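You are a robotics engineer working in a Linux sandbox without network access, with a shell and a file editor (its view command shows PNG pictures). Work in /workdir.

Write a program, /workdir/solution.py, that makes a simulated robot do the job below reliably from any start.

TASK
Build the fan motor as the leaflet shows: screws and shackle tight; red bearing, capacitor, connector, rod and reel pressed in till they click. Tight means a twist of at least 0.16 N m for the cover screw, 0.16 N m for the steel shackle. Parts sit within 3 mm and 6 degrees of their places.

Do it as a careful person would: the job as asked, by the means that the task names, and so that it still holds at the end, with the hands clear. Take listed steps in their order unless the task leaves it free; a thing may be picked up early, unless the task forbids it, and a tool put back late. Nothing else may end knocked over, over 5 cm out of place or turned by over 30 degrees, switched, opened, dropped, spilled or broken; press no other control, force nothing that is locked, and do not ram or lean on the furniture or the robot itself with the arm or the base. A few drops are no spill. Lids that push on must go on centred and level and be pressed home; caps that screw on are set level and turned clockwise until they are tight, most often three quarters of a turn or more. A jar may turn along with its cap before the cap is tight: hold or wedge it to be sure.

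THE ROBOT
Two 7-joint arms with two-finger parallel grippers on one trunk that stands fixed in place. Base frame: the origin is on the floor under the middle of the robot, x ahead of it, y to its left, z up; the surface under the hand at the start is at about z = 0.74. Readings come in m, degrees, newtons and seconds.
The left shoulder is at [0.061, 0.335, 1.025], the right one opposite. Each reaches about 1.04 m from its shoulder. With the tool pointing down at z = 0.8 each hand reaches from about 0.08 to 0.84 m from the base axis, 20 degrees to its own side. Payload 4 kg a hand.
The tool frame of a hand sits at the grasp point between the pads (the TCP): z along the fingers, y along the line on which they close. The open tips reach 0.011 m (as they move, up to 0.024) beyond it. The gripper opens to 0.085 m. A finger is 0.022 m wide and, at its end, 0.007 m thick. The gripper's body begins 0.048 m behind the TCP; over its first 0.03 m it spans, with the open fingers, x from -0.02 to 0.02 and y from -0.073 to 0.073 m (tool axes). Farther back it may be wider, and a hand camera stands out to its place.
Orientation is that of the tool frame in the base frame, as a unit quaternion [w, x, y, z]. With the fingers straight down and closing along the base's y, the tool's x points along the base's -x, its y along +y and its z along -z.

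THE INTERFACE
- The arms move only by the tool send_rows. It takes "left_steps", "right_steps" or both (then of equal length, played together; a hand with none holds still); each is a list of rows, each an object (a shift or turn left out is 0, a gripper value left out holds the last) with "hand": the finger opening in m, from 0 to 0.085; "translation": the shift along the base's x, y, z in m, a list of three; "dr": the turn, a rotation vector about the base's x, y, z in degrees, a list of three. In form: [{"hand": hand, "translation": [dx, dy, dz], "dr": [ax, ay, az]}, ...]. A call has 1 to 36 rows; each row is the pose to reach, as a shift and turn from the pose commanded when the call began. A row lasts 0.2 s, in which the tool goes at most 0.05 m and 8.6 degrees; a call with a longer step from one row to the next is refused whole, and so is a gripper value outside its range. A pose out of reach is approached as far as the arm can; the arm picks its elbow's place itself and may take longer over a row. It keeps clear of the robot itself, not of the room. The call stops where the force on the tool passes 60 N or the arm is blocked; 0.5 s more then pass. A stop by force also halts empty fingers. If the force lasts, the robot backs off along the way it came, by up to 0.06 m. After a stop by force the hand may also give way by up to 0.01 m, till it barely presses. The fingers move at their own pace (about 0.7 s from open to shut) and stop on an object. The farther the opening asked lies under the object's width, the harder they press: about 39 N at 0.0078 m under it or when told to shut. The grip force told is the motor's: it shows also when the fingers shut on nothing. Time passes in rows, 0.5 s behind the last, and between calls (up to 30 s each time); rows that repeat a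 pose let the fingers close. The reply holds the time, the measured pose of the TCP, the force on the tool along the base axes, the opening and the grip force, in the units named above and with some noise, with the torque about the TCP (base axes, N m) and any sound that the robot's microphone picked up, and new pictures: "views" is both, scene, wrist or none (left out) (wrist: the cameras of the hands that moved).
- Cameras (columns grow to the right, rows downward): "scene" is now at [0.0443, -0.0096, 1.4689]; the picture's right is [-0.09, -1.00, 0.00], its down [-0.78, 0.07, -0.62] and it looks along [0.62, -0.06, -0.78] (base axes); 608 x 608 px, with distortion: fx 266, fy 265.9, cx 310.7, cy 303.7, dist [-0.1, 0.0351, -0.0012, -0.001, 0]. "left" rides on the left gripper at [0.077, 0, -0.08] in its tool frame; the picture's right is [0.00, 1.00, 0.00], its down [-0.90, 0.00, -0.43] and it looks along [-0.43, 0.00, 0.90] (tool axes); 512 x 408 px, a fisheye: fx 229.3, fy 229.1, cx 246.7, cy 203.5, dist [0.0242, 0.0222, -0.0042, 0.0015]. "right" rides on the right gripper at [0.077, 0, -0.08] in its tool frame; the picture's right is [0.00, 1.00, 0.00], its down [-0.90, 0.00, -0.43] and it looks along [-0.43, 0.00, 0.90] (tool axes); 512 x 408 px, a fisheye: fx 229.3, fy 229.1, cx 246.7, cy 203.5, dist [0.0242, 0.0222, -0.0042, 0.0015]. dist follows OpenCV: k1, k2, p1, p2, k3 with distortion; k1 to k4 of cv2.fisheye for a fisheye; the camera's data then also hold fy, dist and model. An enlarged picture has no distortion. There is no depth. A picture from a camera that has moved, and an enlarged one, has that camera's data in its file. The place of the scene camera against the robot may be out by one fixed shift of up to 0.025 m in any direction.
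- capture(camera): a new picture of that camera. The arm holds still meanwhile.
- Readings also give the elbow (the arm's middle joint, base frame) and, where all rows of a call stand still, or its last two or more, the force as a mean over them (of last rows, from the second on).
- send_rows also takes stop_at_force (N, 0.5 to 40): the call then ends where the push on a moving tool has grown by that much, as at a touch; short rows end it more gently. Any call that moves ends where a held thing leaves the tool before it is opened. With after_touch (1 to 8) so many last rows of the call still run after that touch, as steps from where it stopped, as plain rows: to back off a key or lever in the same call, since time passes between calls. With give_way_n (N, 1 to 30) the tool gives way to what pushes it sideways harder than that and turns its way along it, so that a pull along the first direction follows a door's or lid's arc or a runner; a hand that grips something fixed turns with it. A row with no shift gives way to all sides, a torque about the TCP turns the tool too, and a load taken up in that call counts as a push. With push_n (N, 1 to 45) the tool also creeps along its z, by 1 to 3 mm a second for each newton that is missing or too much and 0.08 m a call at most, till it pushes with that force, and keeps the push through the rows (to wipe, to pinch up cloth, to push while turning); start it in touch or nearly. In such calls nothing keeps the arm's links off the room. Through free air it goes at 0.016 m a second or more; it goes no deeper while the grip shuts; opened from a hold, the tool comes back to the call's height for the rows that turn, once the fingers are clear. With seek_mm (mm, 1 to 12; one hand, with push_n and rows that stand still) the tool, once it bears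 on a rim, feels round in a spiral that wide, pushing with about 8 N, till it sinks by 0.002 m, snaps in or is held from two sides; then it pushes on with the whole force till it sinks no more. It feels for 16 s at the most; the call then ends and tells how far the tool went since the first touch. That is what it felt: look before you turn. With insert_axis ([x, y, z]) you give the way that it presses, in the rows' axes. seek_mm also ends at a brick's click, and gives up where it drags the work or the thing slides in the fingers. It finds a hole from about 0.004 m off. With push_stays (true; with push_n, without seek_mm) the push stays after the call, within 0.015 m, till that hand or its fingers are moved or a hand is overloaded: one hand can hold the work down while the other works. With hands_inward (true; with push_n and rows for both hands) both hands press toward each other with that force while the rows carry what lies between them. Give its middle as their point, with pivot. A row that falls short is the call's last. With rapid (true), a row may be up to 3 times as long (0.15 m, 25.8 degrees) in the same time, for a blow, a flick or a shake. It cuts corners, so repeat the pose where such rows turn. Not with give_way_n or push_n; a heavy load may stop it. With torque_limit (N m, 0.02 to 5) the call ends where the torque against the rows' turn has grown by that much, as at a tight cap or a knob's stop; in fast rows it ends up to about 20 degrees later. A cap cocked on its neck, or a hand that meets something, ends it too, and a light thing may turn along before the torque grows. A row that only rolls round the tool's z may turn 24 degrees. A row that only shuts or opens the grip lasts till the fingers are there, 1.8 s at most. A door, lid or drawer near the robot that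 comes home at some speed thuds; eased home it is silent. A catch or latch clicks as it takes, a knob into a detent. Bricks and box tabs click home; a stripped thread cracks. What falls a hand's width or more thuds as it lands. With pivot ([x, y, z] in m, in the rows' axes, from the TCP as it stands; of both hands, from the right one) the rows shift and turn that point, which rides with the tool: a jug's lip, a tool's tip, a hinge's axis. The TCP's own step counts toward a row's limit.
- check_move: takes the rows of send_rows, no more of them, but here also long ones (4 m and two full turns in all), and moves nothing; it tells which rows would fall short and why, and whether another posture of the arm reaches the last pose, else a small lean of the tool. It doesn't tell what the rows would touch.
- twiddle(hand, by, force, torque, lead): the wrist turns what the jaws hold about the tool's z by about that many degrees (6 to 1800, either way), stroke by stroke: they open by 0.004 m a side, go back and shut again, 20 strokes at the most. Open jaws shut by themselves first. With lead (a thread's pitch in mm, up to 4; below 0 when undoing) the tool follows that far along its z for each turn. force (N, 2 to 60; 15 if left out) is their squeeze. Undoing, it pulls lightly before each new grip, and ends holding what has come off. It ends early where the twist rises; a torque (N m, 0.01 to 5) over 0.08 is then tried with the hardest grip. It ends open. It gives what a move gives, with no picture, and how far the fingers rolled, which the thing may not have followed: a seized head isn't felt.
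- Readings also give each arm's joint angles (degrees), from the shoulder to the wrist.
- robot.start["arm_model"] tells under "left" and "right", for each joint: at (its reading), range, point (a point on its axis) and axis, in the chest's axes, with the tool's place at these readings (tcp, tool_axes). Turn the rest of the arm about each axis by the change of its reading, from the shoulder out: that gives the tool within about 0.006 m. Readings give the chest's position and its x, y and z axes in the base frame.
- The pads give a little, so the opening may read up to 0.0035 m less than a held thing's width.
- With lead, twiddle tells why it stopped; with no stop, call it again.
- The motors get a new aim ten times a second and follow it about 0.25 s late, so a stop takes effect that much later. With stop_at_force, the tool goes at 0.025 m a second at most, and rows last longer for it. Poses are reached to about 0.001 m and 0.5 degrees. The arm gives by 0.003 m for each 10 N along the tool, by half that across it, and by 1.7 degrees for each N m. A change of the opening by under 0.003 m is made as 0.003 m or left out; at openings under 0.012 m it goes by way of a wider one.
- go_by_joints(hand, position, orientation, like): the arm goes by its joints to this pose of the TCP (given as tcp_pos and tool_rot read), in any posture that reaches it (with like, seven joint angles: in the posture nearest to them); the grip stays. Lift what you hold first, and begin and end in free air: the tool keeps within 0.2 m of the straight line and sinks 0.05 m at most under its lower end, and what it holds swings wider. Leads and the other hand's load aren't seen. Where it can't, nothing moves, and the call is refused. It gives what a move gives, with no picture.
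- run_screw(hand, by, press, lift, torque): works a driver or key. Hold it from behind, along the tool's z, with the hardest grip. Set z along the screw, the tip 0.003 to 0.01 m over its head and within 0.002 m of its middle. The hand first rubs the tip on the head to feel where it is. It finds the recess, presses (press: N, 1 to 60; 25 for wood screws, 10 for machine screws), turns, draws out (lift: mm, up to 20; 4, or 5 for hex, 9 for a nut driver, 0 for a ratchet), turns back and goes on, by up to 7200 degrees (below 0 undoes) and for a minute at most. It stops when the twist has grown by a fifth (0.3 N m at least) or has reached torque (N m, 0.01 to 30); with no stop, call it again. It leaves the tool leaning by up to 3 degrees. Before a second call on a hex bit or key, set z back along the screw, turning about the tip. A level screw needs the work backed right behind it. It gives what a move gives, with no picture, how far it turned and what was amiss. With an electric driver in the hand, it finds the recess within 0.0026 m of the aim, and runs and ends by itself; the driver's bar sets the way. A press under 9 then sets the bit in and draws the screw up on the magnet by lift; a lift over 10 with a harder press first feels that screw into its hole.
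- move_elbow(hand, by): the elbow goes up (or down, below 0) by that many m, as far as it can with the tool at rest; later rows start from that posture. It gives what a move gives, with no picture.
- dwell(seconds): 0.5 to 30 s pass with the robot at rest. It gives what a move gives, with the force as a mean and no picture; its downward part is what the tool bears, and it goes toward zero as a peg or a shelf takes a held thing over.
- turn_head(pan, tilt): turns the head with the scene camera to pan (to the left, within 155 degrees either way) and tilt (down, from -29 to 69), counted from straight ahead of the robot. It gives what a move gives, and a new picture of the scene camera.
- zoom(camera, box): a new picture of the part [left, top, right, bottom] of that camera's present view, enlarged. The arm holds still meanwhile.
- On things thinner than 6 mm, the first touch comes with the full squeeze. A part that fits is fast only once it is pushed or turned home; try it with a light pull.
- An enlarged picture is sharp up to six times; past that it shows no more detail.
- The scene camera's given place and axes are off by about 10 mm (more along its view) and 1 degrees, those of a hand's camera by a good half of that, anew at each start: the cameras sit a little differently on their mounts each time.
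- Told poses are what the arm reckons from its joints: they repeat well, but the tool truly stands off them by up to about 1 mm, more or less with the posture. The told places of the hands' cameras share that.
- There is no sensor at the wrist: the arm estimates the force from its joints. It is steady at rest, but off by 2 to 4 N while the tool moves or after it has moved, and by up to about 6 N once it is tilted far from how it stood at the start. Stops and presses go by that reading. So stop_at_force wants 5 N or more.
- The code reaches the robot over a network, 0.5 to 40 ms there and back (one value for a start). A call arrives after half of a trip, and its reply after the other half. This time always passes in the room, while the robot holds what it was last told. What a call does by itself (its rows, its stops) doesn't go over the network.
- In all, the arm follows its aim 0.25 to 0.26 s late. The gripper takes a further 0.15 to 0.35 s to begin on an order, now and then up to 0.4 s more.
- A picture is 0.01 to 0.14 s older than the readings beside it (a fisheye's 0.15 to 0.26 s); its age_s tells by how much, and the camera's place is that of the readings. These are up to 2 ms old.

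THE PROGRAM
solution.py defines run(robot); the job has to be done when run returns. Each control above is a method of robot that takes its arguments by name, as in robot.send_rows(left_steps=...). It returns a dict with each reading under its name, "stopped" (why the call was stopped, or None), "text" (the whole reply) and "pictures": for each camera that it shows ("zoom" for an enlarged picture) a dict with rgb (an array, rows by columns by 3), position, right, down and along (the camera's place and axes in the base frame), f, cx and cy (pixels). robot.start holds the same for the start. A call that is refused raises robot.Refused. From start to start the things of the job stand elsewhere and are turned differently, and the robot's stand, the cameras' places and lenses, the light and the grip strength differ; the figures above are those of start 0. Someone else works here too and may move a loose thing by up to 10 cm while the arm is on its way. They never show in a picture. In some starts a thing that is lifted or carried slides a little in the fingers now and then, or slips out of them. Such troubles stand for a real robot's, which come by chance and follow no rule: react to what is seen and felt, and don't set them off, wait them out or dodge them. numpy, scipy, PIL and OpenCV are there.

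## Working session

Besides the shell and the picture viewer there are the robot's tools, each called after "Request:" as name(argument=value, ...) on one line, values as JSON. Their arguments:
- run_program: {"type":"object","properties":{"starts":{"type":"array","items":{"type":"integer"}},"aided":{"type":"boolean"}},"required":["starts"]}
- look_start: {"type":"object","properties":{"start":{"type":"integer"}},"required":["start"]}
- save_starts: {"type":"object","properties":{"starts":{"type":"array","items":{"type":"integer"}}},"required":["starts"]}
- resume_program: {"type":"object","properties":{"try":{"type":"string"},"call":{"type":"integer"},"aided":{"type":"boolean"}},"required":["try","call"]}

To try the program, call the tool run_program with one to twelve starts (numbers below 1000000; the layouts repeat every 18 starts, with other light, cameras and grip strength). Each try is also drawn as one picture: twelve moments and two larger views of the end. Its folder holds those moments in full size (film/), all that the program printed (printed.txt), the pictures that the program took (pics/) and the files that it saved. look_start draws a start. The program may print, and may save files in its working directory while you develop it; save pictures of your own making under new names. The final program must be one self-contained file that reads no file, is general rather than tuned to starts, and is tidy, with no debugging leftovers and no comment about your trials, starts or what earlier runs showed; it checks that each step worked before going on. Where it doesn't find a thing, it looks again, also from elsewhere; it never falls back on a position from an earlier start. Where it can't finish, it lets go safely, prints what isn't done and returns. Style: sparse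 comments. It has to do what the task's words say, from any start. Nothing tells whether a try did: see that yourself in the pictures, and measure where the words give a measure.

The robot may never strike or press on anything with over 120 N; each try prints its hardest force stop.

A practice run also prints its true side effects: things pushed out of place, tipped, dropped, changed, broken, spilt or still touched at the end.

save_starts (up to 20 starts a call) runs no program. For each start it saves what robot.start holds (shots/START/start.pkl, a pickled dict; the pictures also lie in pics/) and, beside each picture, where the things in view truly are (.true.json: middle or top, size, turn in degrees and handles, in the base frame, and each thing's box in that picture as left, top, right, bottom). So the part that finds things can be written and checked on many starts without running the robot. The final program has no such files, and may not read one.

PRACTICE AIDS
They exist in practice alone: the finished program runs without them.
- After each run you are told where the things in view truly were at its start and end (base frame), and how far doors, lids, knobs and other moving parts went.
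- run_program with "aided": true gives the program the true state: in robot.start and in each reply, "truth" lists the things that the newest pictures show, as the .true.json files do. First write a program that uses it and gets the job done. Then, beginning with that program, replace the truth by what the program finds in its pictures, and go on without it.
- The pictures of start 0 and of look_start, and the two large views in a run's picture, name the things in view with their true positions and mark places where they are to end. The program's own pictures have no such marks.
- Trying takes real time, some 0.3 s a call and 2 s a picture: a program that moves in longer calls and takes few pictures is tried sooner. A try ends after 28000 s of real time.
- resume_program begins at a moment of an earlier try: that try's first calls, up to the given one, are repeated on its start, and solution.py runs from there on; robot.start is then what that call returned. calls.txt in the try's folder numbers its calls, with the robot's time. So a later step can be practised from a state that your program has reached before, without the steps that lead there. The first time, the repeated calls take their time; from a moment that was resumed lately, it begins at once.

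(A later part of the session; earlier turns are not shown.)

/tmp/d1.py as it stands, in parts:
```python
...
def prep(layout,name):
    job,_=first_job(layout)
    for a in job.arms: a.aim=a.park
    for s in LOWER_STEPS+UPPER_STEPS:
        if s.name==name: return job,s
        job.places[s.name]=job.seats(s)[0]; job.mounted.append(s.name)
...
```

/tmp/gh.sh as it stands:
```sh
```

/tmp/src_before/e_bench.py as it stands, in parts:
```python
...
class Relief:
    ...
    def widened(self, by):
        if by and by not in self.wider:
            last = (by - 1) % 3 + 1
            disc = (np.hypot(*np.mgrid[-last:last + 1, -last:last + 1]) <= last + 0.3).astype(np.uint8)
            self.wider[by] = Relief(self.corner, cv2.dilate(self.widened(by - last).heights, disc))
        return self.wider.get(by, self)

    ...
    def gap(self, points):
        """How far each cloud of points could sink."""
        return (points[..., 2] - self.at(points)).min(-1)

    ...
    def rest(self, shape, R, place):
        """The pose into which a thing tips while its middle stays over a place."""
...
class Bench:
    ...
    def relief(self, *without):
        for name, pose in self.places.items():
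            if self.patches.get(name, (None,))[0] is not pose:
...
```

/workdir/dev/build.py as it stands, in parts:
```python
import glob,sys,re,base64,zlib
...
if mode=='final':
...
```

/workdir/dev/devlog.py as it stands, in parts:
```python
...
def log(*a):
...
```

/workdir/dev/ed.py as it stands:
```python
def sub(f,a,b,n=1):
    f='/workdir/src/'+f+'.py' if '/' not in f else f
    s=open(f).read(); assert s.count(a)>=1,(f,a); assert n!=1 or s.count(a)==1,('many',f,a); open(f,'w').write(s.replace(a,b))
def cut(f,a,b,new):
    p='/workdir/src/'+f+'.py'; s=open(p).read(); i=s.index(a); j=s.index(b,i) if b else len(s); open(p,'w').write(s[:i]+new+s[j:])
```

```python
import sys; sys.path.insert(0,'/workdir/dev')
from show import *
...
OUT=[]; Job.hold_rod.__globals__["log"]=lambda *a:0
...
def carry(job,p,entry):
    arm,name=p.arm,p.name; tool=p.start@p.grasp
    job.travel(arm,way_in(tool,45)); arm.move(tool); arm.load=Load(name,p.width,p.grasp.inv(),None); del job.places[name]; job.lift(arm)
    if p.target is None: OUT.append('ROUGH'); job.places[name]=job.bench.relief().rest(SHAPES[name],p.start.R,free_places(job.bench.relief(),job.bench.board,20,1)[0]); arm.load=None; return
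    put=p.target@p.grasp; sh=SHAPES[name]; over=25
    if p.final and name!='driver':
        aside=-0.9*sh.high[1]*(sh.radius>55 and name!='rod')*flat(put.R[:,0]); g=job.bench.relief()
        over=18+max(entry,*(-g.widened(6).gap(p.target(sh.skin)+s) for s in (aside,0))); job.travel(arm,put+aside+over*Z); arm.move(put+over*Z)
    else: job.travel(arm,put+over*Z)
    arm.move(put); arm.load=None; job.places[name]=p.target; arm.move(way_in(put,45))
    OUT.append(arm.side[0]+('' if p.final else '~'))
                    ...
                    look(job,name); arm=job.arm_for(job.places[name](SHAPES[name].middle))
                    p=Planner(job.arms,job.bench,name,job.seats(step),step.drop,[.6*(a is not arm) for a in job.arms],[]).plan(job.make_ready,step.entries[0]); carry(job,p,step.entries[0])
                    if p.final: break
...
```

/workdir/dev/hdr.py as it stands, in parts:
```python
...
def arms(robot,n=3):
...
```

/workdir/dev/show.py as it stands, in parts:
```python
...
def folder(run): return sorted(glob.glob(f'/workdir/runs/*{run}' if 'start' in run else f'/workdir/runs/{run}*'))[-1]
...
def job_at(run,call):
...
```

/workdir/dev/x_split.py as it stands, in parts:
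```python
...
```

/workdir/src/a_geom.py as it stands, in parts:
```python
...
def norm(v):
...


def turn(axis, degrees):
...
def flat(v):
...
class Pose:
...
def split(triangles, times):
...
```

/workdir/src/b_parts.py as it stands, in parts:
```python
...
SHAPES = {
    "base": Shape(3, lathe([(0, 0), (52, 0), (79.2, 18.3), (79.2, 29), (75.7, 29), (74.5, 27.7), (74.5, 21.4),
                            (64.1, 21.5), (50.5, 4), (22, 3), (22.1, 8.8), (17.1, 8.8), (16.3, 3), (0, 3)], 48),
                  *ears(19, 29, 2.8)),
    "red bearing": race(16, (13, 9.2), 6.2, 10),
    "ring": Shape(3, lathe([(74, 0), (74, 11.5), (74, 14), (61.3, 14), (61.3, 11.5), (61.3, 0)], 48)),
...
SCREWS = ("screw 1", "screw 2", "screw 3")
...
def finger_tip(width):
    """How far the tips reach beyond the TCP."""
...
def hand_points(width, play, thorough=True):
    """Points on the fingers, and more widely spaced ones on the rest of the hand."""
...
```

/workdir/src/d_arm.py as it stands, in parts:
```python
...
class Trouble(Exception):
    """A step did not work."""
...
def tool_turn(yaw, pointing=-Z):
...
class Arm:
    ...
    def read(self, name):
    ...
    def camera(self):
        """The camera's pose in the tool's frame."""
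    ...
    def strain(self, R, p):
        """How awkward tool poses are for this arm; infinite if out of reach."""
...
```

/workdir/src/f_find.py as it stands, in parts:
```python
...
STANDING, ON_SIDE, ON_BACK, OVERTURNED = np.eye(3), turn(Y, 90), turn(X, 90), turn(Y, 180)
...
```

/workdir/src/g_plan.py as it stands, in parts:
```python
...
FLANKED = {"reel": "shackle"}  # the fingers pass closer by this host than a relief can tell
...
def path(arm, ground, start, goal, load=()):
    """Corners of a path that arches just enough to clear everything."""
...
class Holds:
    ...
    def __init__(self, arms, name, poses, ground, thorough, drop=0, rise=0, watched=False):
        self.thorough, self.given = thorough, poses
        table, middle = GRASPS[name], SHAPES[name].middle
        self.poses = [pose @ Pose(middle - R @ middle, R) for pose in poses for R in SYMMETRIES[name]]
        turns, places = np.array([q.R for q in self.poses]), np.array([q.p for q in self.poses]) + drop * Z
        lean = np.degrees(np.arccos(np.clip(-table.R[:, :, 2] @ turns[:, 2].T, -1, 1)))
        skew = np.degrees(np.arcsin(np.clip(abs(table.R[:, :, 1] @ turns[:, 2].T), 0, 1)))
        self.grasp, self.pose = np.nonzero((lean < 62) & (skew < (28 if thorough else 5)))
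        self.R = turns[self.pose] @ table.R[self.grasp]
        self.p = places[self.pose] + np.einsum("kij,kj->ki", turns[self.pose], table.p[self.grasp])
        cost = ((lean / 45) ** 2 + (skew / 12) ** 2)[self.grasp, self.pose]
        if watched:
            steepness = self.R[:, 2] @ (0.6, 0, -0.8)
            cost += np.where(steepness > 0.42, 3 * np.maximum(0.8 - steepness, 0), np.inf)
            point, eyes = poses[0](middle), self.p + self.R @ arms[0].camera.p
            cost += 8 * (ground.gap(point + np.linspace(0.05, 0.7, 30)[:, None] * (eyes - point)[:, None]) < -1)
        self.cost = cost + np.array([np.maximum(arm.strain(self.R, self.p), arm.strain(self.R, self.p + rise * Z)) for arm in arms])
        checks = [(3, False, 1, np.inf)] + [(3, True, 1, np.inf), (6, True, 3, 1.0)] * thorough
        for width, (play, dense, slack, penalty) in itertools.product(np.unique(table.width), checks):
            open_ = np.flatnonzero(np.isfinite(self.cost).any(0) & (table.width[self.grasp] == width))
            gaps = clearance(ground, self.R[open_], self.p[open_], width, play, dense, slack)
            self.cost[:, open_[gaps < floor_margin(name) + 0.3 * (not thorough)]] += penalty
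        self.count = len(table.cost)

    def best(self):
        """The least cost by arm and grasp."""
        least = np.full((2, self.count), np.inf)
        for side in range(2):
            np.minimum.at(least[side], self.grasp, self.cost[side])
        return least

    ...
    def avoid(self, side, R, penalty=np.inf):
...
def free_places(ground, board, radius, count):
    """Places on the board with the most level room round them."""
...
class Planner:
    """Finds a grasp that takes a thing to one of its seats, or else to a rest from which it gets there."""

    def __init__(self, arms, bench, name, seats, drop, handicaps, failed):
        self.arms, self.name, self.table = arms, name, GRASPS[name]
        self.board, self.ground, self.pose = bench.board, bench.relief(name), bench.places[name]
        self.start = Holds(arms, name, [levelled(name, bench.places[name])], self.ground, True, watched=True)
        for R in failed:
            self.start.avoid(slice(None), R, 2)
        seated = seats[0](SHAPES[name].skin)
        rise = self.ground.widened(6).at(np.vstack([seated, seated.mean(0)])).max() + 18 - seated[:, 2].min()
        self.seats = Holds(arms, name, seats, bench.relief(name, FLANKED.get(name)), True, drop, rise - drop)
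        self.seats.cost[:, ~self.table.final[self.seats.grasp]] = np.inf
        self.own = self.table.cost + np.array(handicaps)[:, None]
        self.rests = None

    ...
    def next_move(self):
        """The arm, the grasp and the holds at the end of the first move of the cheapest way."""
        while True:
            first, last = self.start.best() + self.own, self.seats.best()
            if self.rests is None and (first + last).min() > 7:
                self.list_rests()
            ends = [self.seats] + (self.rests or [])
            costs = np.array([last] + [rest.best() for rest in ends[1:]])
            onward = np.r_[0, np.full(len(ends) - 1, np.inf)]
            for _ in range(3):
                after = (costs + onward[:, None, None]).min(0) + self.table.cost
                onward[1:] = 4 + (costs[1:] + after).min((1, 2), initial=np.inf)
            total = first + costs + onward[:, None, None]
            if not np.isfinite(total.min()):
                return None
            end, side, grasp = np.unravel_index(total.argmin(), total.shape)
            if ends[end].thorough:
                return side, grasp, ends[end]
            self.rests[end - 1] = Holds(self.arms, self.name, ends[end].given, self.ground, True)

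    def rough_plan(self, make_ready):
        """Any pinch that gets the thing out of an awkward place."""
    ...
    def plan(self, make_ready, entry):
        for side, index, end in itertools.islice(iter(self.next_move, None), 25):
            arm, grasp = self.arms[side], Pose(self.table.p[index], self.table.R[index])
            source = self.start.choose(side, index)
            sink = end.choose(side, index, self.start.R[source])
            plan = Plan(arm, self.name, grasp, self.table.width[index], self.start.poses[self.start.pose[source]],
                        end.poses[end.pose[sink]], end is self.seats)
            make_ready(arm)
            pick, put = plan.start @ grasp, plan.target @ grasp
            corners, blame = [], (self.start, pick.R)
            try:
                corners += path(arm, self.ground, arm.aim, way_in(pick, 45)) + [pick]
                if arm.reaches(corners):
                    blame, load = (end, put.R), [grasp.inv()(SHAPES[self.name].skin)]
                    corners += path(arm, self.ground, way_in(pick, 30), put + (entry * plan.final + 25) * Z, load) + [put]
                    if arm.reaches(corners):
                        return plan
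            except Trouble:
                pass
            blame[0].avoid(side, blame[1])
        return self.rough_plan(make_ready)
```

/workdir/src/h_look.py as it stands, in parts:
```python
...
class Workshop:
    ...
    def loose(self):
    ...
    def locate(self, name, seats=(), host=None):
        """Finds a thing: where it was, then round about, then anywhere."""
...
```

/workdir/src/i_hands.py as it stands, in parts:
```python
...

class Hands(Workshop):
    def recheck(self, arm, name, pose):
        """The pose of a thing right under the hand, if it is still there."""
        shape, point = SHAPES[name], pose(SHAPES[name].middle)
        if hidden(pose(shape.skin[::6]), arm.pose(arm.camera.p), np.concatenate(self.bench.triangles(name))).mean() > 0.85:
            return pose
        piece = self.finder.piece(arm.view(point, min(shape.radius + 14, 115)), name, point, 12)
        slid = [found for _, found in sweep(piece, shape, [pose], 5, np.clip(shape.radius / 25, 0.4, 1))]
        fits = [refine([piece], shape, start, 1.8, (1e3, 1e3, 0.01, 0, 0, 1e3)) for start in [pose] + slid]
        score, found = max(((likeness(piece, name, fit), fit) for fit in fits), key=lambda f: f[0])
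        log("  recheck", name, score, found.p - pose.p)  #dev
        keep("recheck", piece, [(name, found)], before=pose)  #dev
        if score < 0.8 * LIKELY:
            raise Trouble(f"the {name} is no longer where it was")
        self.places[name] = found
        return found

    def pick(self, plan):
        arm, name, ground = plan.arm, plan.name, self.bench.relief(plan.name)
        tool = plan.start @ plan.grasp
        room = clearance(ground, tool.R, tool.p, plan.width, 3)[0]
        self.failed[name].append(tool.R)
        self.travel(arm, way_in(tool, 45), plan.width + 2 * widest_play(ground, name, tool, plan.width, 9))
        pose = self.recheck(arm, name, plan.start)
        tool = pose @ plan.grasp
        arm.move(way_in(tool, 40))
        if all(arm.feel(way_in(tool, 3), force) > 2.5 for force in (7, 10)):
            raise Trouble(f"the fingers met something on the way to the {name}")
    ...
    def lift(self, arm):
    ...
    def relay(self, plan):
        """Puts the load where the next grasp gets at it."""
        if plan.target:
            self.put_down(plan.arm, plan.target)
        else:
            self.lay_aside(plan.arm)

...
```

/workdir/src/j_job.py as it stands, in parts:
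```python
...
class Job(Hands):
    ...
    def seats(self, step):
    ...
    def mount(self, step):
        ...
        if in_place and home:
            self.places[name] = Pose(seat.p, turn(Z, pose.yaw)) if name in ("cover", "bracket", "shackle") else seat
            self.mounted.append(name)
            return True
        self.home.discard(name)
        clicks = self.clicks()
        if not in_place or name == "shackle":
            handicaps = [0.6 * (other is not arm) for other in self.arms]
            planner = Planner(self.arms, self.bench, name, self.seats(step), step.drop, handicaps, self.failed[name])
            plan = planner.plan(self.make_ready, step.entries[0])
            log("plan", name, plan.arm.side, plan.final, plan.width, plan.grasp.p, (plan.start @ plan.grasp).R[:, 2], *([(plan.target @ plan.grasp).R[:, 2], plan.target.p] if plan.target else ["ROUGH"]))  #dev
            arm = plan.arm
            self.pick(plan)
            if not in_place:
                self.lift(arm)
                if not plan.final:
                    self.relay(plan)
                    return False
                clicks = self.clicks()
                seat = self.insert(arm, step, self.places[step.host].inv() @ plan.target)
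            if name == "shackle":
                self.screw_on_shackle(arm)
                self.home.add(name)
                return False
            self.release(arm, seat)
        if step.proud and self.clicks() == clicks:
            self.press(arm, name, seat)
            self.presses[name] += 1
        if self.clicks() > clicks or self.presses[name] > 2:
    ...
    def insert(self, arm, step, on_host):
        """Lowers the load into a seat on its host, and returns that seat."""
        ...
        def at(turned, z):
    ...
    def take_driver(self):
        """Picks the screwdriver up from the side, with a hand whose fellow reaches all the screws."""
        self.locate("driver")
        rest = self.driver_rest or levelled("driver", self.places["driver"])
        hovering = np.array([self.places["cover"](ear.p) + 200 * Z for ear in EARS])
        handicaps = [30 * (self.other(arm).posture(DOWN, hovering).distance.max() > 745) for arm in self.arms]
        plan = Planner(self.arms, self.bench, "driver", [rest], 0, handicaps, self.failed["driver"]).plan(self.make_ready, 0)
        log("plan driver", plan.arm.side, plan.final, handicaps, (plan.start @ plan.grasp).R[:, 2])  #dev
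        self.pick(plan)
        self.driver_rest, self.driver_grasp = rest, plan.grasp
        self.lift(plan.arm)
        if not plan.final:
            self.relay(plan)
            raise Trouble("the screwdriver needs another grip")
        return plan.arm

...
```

```bash
cd /workdir; cat > /tmp/d2.py <<'EOF'
exec(open('/tmp/d1.py').read().split("for layout,name")[0])
job,s=prep(5,'spacer'); g=job.bench.relief('spacer'); q=job.places['spacer']; arm=job.arms[1]
print([ (x,round(float(g.at(np.array([x,-124.,0])))) ) for x in range(670,860,15)])
for yaw in (180,0,90):
  for lean in (0,10,20,30,40):
    R=turn(Y,-lean)@tool_turn(yaw); p=q(4*Z)+R@(0,0,1-finger_tip(22.8)); f,b=hand_points(22.8,3,True)
    print(yaw,lean,'f%.1f b%.1f'%(g.widened(1).gap(f@R.T+p),g.widened(9).gap(b@R.T+p)-2),'%.1f'%arm.strain(R,p),end=' | ')
  print()
EOF
OMP_NUM_THREADS=1 python3 /tmp/d2.py; grep -n "def hand_boxes" -A22 src/b_parts.py | cut -c1-170; grep -n '"leaflet":' -A2 src/b_parts.py | cut -c1-170
```

```text
[(670, 752), (685, 740), (700, 740), (715, 740), (730, 740), (745, 764), (760, 793), (775, 822), (790, 852), (805, 881), (820, 911), (835, 940), (850, 970)]
180 0 f3.0 b-57.9 0.6 | 180 10 f1.1 b-54.2 0.1 | 180 20 f-0.7 b-65.3 0.0 | 180 30 f-2.4 b-76.8 4.7 | 180 40 f-3.8 b-104.0 4.2 | 
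0 0 f3.0 b-44.9 inf | 0 10 f1.1 b-57.8 inf | 0 20 f-0.7 b-69.5 1.9 | 0 30 f-2.4 b-76.8 5.2 | 0 40 f-3.8 b-104.0 2.5 | 
90 0 f-3.0 b-95.5 1.2 | 90 10 f-9.4 b-108.1 0.7 | 90 20 f-111.4 b-121.9 1.0 | 90 30 f-130.4 b-136.5 inf | 90 40 f-145.2 b-151.5 3.6 | 
92:def hand_boxes(width, play=0):
93-    """The hand as boxes in the tool's frame, from the pads back; play is how much farther each finger opens."""
94-    gap, wide, tip = width / 2, width / 2 + play, finger_tip(width)
95-    finger = [(-11, 11, gap, wide + 6.5, tip - 37.5, tip), (-7.5, 7.5, gap + 6.5, wide + 13.5, tip - 40, tip - 6),
96-              (-17.5, 17.5, gap + 1, wide + 34, tip - 56, tip - 39), (-19.5, 19.5, gap + 10, 63 + wide / 3, -95, tip - 54)]
97-    fingers = [(b[0], b[1], *sorted((s * b[2], s * b[3])), b[4], b[5]) for b in finger for s in (1, -1)]
98-    return np.array(fingers + [(-15, 15, -30, 30, -100, -48), (-38, 38, -38, 38, -180, -98),
99-                               (-56, -29, -21, 21, -123, -83), (30, 101, -17, 17, -126, -81),
100-                               (30, 84, -46, 46, -174, -130), (-46, 46, -46, 46, -340, -180)], float)
101-
102-
103-def hand_triangles(width):
104-    return np.concatenate([box(*b).triangles for b in hand_boxes(width)[:9] + [-0.6, 0.6] * 3])
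105-
106-
107-@functools.lru_cache(None)
108-def hand_points(width, play, thorough=True):
109-    """Points on the fingers, and more widely spaced ones on the rest of the hand."""
110-    clouds = []
111-    for limits, spacing in zip(hand_boxes(width, play).reshape(-1, 3, 2), [3] * 4 + [5] * 2 + [12] * 8):
112-        counts = np.ceil(np.ptp(limits, axis=1) / spacing).astype(int) + 1 if thorough else np.full(3, 2)
113-        index = np.indices(counts).reshape(3, -1).T
114-        index = index[((index == 0) | (index == counts - 1)).any(1)]
```

```bash
cd /workdir; cat > /tmp/e4.py <<'EOF'
import sys; sys.path.insert(0,'/workdir/dev')
from ed import *
cut('g_plan','        if watched:\n','        self.cost = cost + np','''        steepness = self.R[:, 2] @ (0.6, 0, -0.8)
        self.blind = np.where(steepness > 0.42, 3 * np.maximum(0.8 - steepness, 0), np.inf)
        if watched:
            point, eyes = poses[0](middle), self.p + self.R @ arms[0].camera.p
            cost += self.blind + 8 * (ground.gap(point + np.linspace(0.05, 0.7, 30)[:, None] * (eyes - point)[:, None]) < -1)
''')
sub('g_plan','''    def best(self):
        """The least cost by arm and grasp."""''','''    def best(self, extra=0):
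        """The least cost by arm and grasp."""''')
sub('g_plan','np.minimum.at(least[side], self.grasp, self.cost[side])','np.minimum.at(least[side], self.grasp, self.cost[side] + extra)')
sub('g_plan','''            costs = np.array([last] + [rest.best() for rest in ends[1:]])
''','''            costs, picks = np.array([end.best() for end in ends]), np.array([end.best(end.blind) for end in ends])
''')
sub('g_plan','4 + (costs[1:] + after)','4 + (picks[1:] + after)')
sub('g_plan','handicaps, failed):','handicaps=(0, 0), failed=(), without=None):')
sub('g_plan','bench.board, bench.relief(name), bench.places[name]','bench.board, bench.relief(name, without), bench.places[name]')
sub('g_plan','''            blame[0].avoid(side, blame[1])
        return self.rough_plan(make_ready)''','''            blame[0].avoid(side, blame[1])
        return None''')
sub('i_hands','''class Hands(Workshop):
''','''class Hands(Workshop):
    def plan_move(self, name, seats, drop, entry, handicaps):
        """The next move toward a seat, which may be that of a neighbour that is in the way."""
        planner = Planner(self.arms, self.bench, name, seats, drop, handicaps, self.failed[name])
        plan, point = planner.plan(self.make_ready, entry), self.places[name].p
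        if plan:
            return plan
        distances = {other: norm(flat(self.places[other].p - point)) - SHAPES[other].radius
                     for other in self.loose() if other in self.places and other not in (name, "driver")}
        for other in sorted(distances, key=distances.get)[:4]:
            if distances[other] < 100 and Planner(self.arms, self.bench, name, seats, drop, without=other).next_move():
                self.locate(other)
                places = free_places(self.bench.relief(), self.bench.board, min(SHAPES[other].radius, 50), 5)
                rests = [Pose(place) for place in places if norm(place - point) > 170]
                plan = rests and Planner(self.arms, self.bench, other, rests, 0).plan(self.make_ready, 0)
                if plan:
                    return plan._replace(final=False)
        return planner.rough_plan(self.make_ready)

''')
sub('j_job','''            planner = Planner(self.arms, self.bench, name, self.seats(step), step.drop, handicaps, self.failed[name])
            plan = planner.plan(self.make_ready, step.entries[0])
            log("plan", name,''','''            plan = self.plan_move(name, self.seats(step), step.drop, step.entries[0], handicaps)
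            log("plan", plan.name,''')
sub('j_job','''            if not in_place:
                self.lift(arm)
                if not plan.final:
                    self.relay(plan)
                    return False
''','''            if not plan.final:
                self.relay(plan)
                return False
            if not in_place:
                self.lift(arm)
''')
sub('j_job','''        plan = Planner(self.arms, self.bench, "driver", [rest], 0, handicaps, self.failed["driver"]).plan(self.make_ready, 0)
''','''        plan = self.plan_move("driver", [rest], 0, 0, handicaps)
''')
sub('j_job','''        self.lift(plan.arm)
        if not plan.final:
            self.relay(plan)
            raise Trouble("the screwdriver needs another grip")
''','''        if not plan.final:
            self.relay(plan)
            raise Trouble("the screwdriver needs another grip")
        self.lift(plan.arm)
''')
sub('i_hands','''gets at it."""
        if plan.target:''','''gets at it."""
        self.lift(plan.arm)
        if plan.target:''')
EOF
python3 /tmp/e4.py; python3 - <<'EOF'
s=open('/workdir/dev/ghost.py').read()
s=s.replace("p=Planner(job.arms,job.bench,name,job.seats(step),step.drop,[.6*(a is not arm) for a in job.arms],[]).plan(job.make_ready,step.entries[0]);","job.locate=lambda *a:0; p=job.plan_move(name,job.seats(step),step.drop,step.entries[0],[.6*(a is not arm) for a in job.arms]); OUT.extend([p.name]*(p.name!=name));")
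s=s.replace("job.places[name]=job.bench.relief().rest(SHAPES[name],p.start.R,","job.places[name]=job.bench.relief().rest(SHAPES[name],ON_SIDE if name in SCREWS else p.start.R,")
open('/workdir/dev/ghost.py','w').write(s)
EOF
time bash /tmp/gh.sh "8 1 5 9 4" "7 12 14 0"
```

```text
8 033 red:l|blu:lean15 r|scr3:r|dri:l lean17 e1.9 |con:r~ bend 3 r~ r|cap:lean15 rod r~ lean15 r~ l~ l|can:l~ r|sha:r~ r~ r|ree:r
1 033 red:l|blu:r|scr2:r~ r|scr3:r~ l|dri:l lean7 |con:l~ bend 6 r~ r|cap:l~ r~ r|ree:r
5 033 red:l|spa:lean15 rod r~ lean15 r|scr2:r~ l|scr3:ROUGH ROUGH ROUGH ROUGH ROUGH ROUGH|dri:l lean7 |cap:r~ r|sha:r~ l~ l|ree:r
9 033 red:l|blu:r|scr3:unfound r|dri:l lean17 e0.7|con:r~ l~ l|cap:lean15 rod r~ r~ l~ l|sha:r~ r|ree:r
4 033 red:l|blu:r|scr1:l~ r|scr2:l~ r|scr3:unfound r|dri:l lean17 |con:l~ bend 5 r~ r|cap:r~ l~ l|ree:r
7 032 red:l|blu:r|scr3:unfound r|dri:l lean7 |con:r~ r~ r|cap:r~ l~ r|ree:r
12 033 red:l|spa:l~ l|scr1:ROUGH l~ r|scr2:r~ r|scr3:r~ l|dri:l lean7 |cap:r~ r~ r|ree:r
14 032 red:l|blu:r|scr2:ROUGH r~ l|scr3:ROUGH r~ r|dri:l lean7 |con:lean15 l~ r~ r|cap:r~ l~ l|sha:r~ l~ l|ree:r
0 032 red:l|blu:r|scr1:r~ l|scr2:r~ l|scr3:r~ r|dri:l lean17 |con:l~ r~ r|cap:r~ l~ l|sha:r~ l~ l|ree:r
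real	2m11.098s
user	3m57.596s
sys	0m3.599s
```

```bash
cd /workdir; cat > /tmp/e5.py <<'EOF'
import sys; sys.path.insert(0,'/workdir/dev')
from ed import *
cut('i_hands','        plan, point = planner.plan','        return planner.rough_plan','''        plan = planner.plan(self.make_ready, entry)
        if plan:
            return plan
        sites = np.array([self.places[name].p, self.places["base"].p, seats[0].p])

        def away(point):
            return np.linalg.norm((sites - point)[:, :2], axis=1).min()

        near = [other for other in self.loose() if other in self.places and other not in (name, "driver")]
        for other in sorted(near, key=lambda other: away(self.places[other].p) - SHAPES[other].radius)[:4]:
            if Planner(self.arms, self.bench, name, seats, drop, without=other).next_move():
                self.locate(other)
                places = free_places(self.bench.relief(), self.bench.board, min(SHAPES[other].radius, 35), 9)
                rests = [Pose(place) for place in sorted(places, key=away)[-2:]]
                plan = rests and Planner(self.arms, self.bench, other, rests, 0).plan(self.make_ready, 0)
                if plan:
                    return plan._replace(final=False)
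''')
sub('g_plan','bench.relief(name, FLANKED.get(name)), True','bench.relief(name, without, FLANKED.get(name)), True')
EOF
python3 /tmp/e5.py; time bash /tmp/gh.sh "5 8" "9 12"; python3 dev/build.py dev dev/x_split.py; python3 dev/lint.py | grep -v "unused local"
```

```text
5 033 red:l|spa:lean15 rod r~ lean15 r|scr2:r~ r|scr3:r~ l|dri:l lean7 |cap:r~ r|sha:r~ l~ l|ree:r
8 033 red:l|blu:lean15 r|scr3:r|dri:l lean17 e1.9 |con:r~ bend 3 r~ r|cap:lean15 rod r~ lean15 r~ l~ l|can:l~ r|sha:r~ r~ r|ree:r
9 033 red:l|blu:r|scr3:unfound r|dri:l lean17 e0.7|con:r~ l~ l|cap:lean15 rod r~ r~ r~ r|sha:r~ r|ree:r
12 033 red:l|spa:l~ l|scr1:ROUGH l~ r|scr2:r~ r|scr3:r~ l|dri:l lean7 |cap:r~ r~ r|ree:r
2456 lines
unused globals ['_START', 'by']
unused methods []
unknown self attrs set()
real	0m55.697s
user	1m35.446s
sys	0m2.339s
```

```bash
cd /workdir; echo "_CAP=92*60" > dev/x_cap.py; python3 dev/build.py dev dev/x_cap.py; python3 - <<'EOF'
import sys; sys.path.insert(0,'/workdir/dev')
import runpy,pickle,os
from show import *
os.chdir('/tmp'); ns=runpy.run_path('/workdir/solution.py')
job=job_at('033_start46',int(sorted(glob.glob(folder('033_start46')+'/s0*.pkl'))[-3][-8:-4]))
import types
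P=ns['Pose']
print([ (k,type(v).__name__) for k,v in vars(job).items() if k not in('arms','bench','finder','places','views')])
print(pickle.dumps(ns['_plain'](dict(f=ns['defaultdict'](list,a=[np.eye(3)]),r=P(),c=ns['Counter'](a=1))))[:20])
EOF
```

```text
2436 lines
[('failed', 'defaultdict'), ('driver_rest', 'NoneType'), ('driver_grasp', 'NoneType'), ('mounted', 'list'), ('searches', 'dict'), ('home', 'set'), ('presses', 'dict'), ('untight', 'list'), ('driver_plan', 'NoneType')]
b'\x80\x04\x95\x98\x01\x00\x00\x00\x00\x00\x00}\x94(\x8c\x01f\x94}\x94'
```

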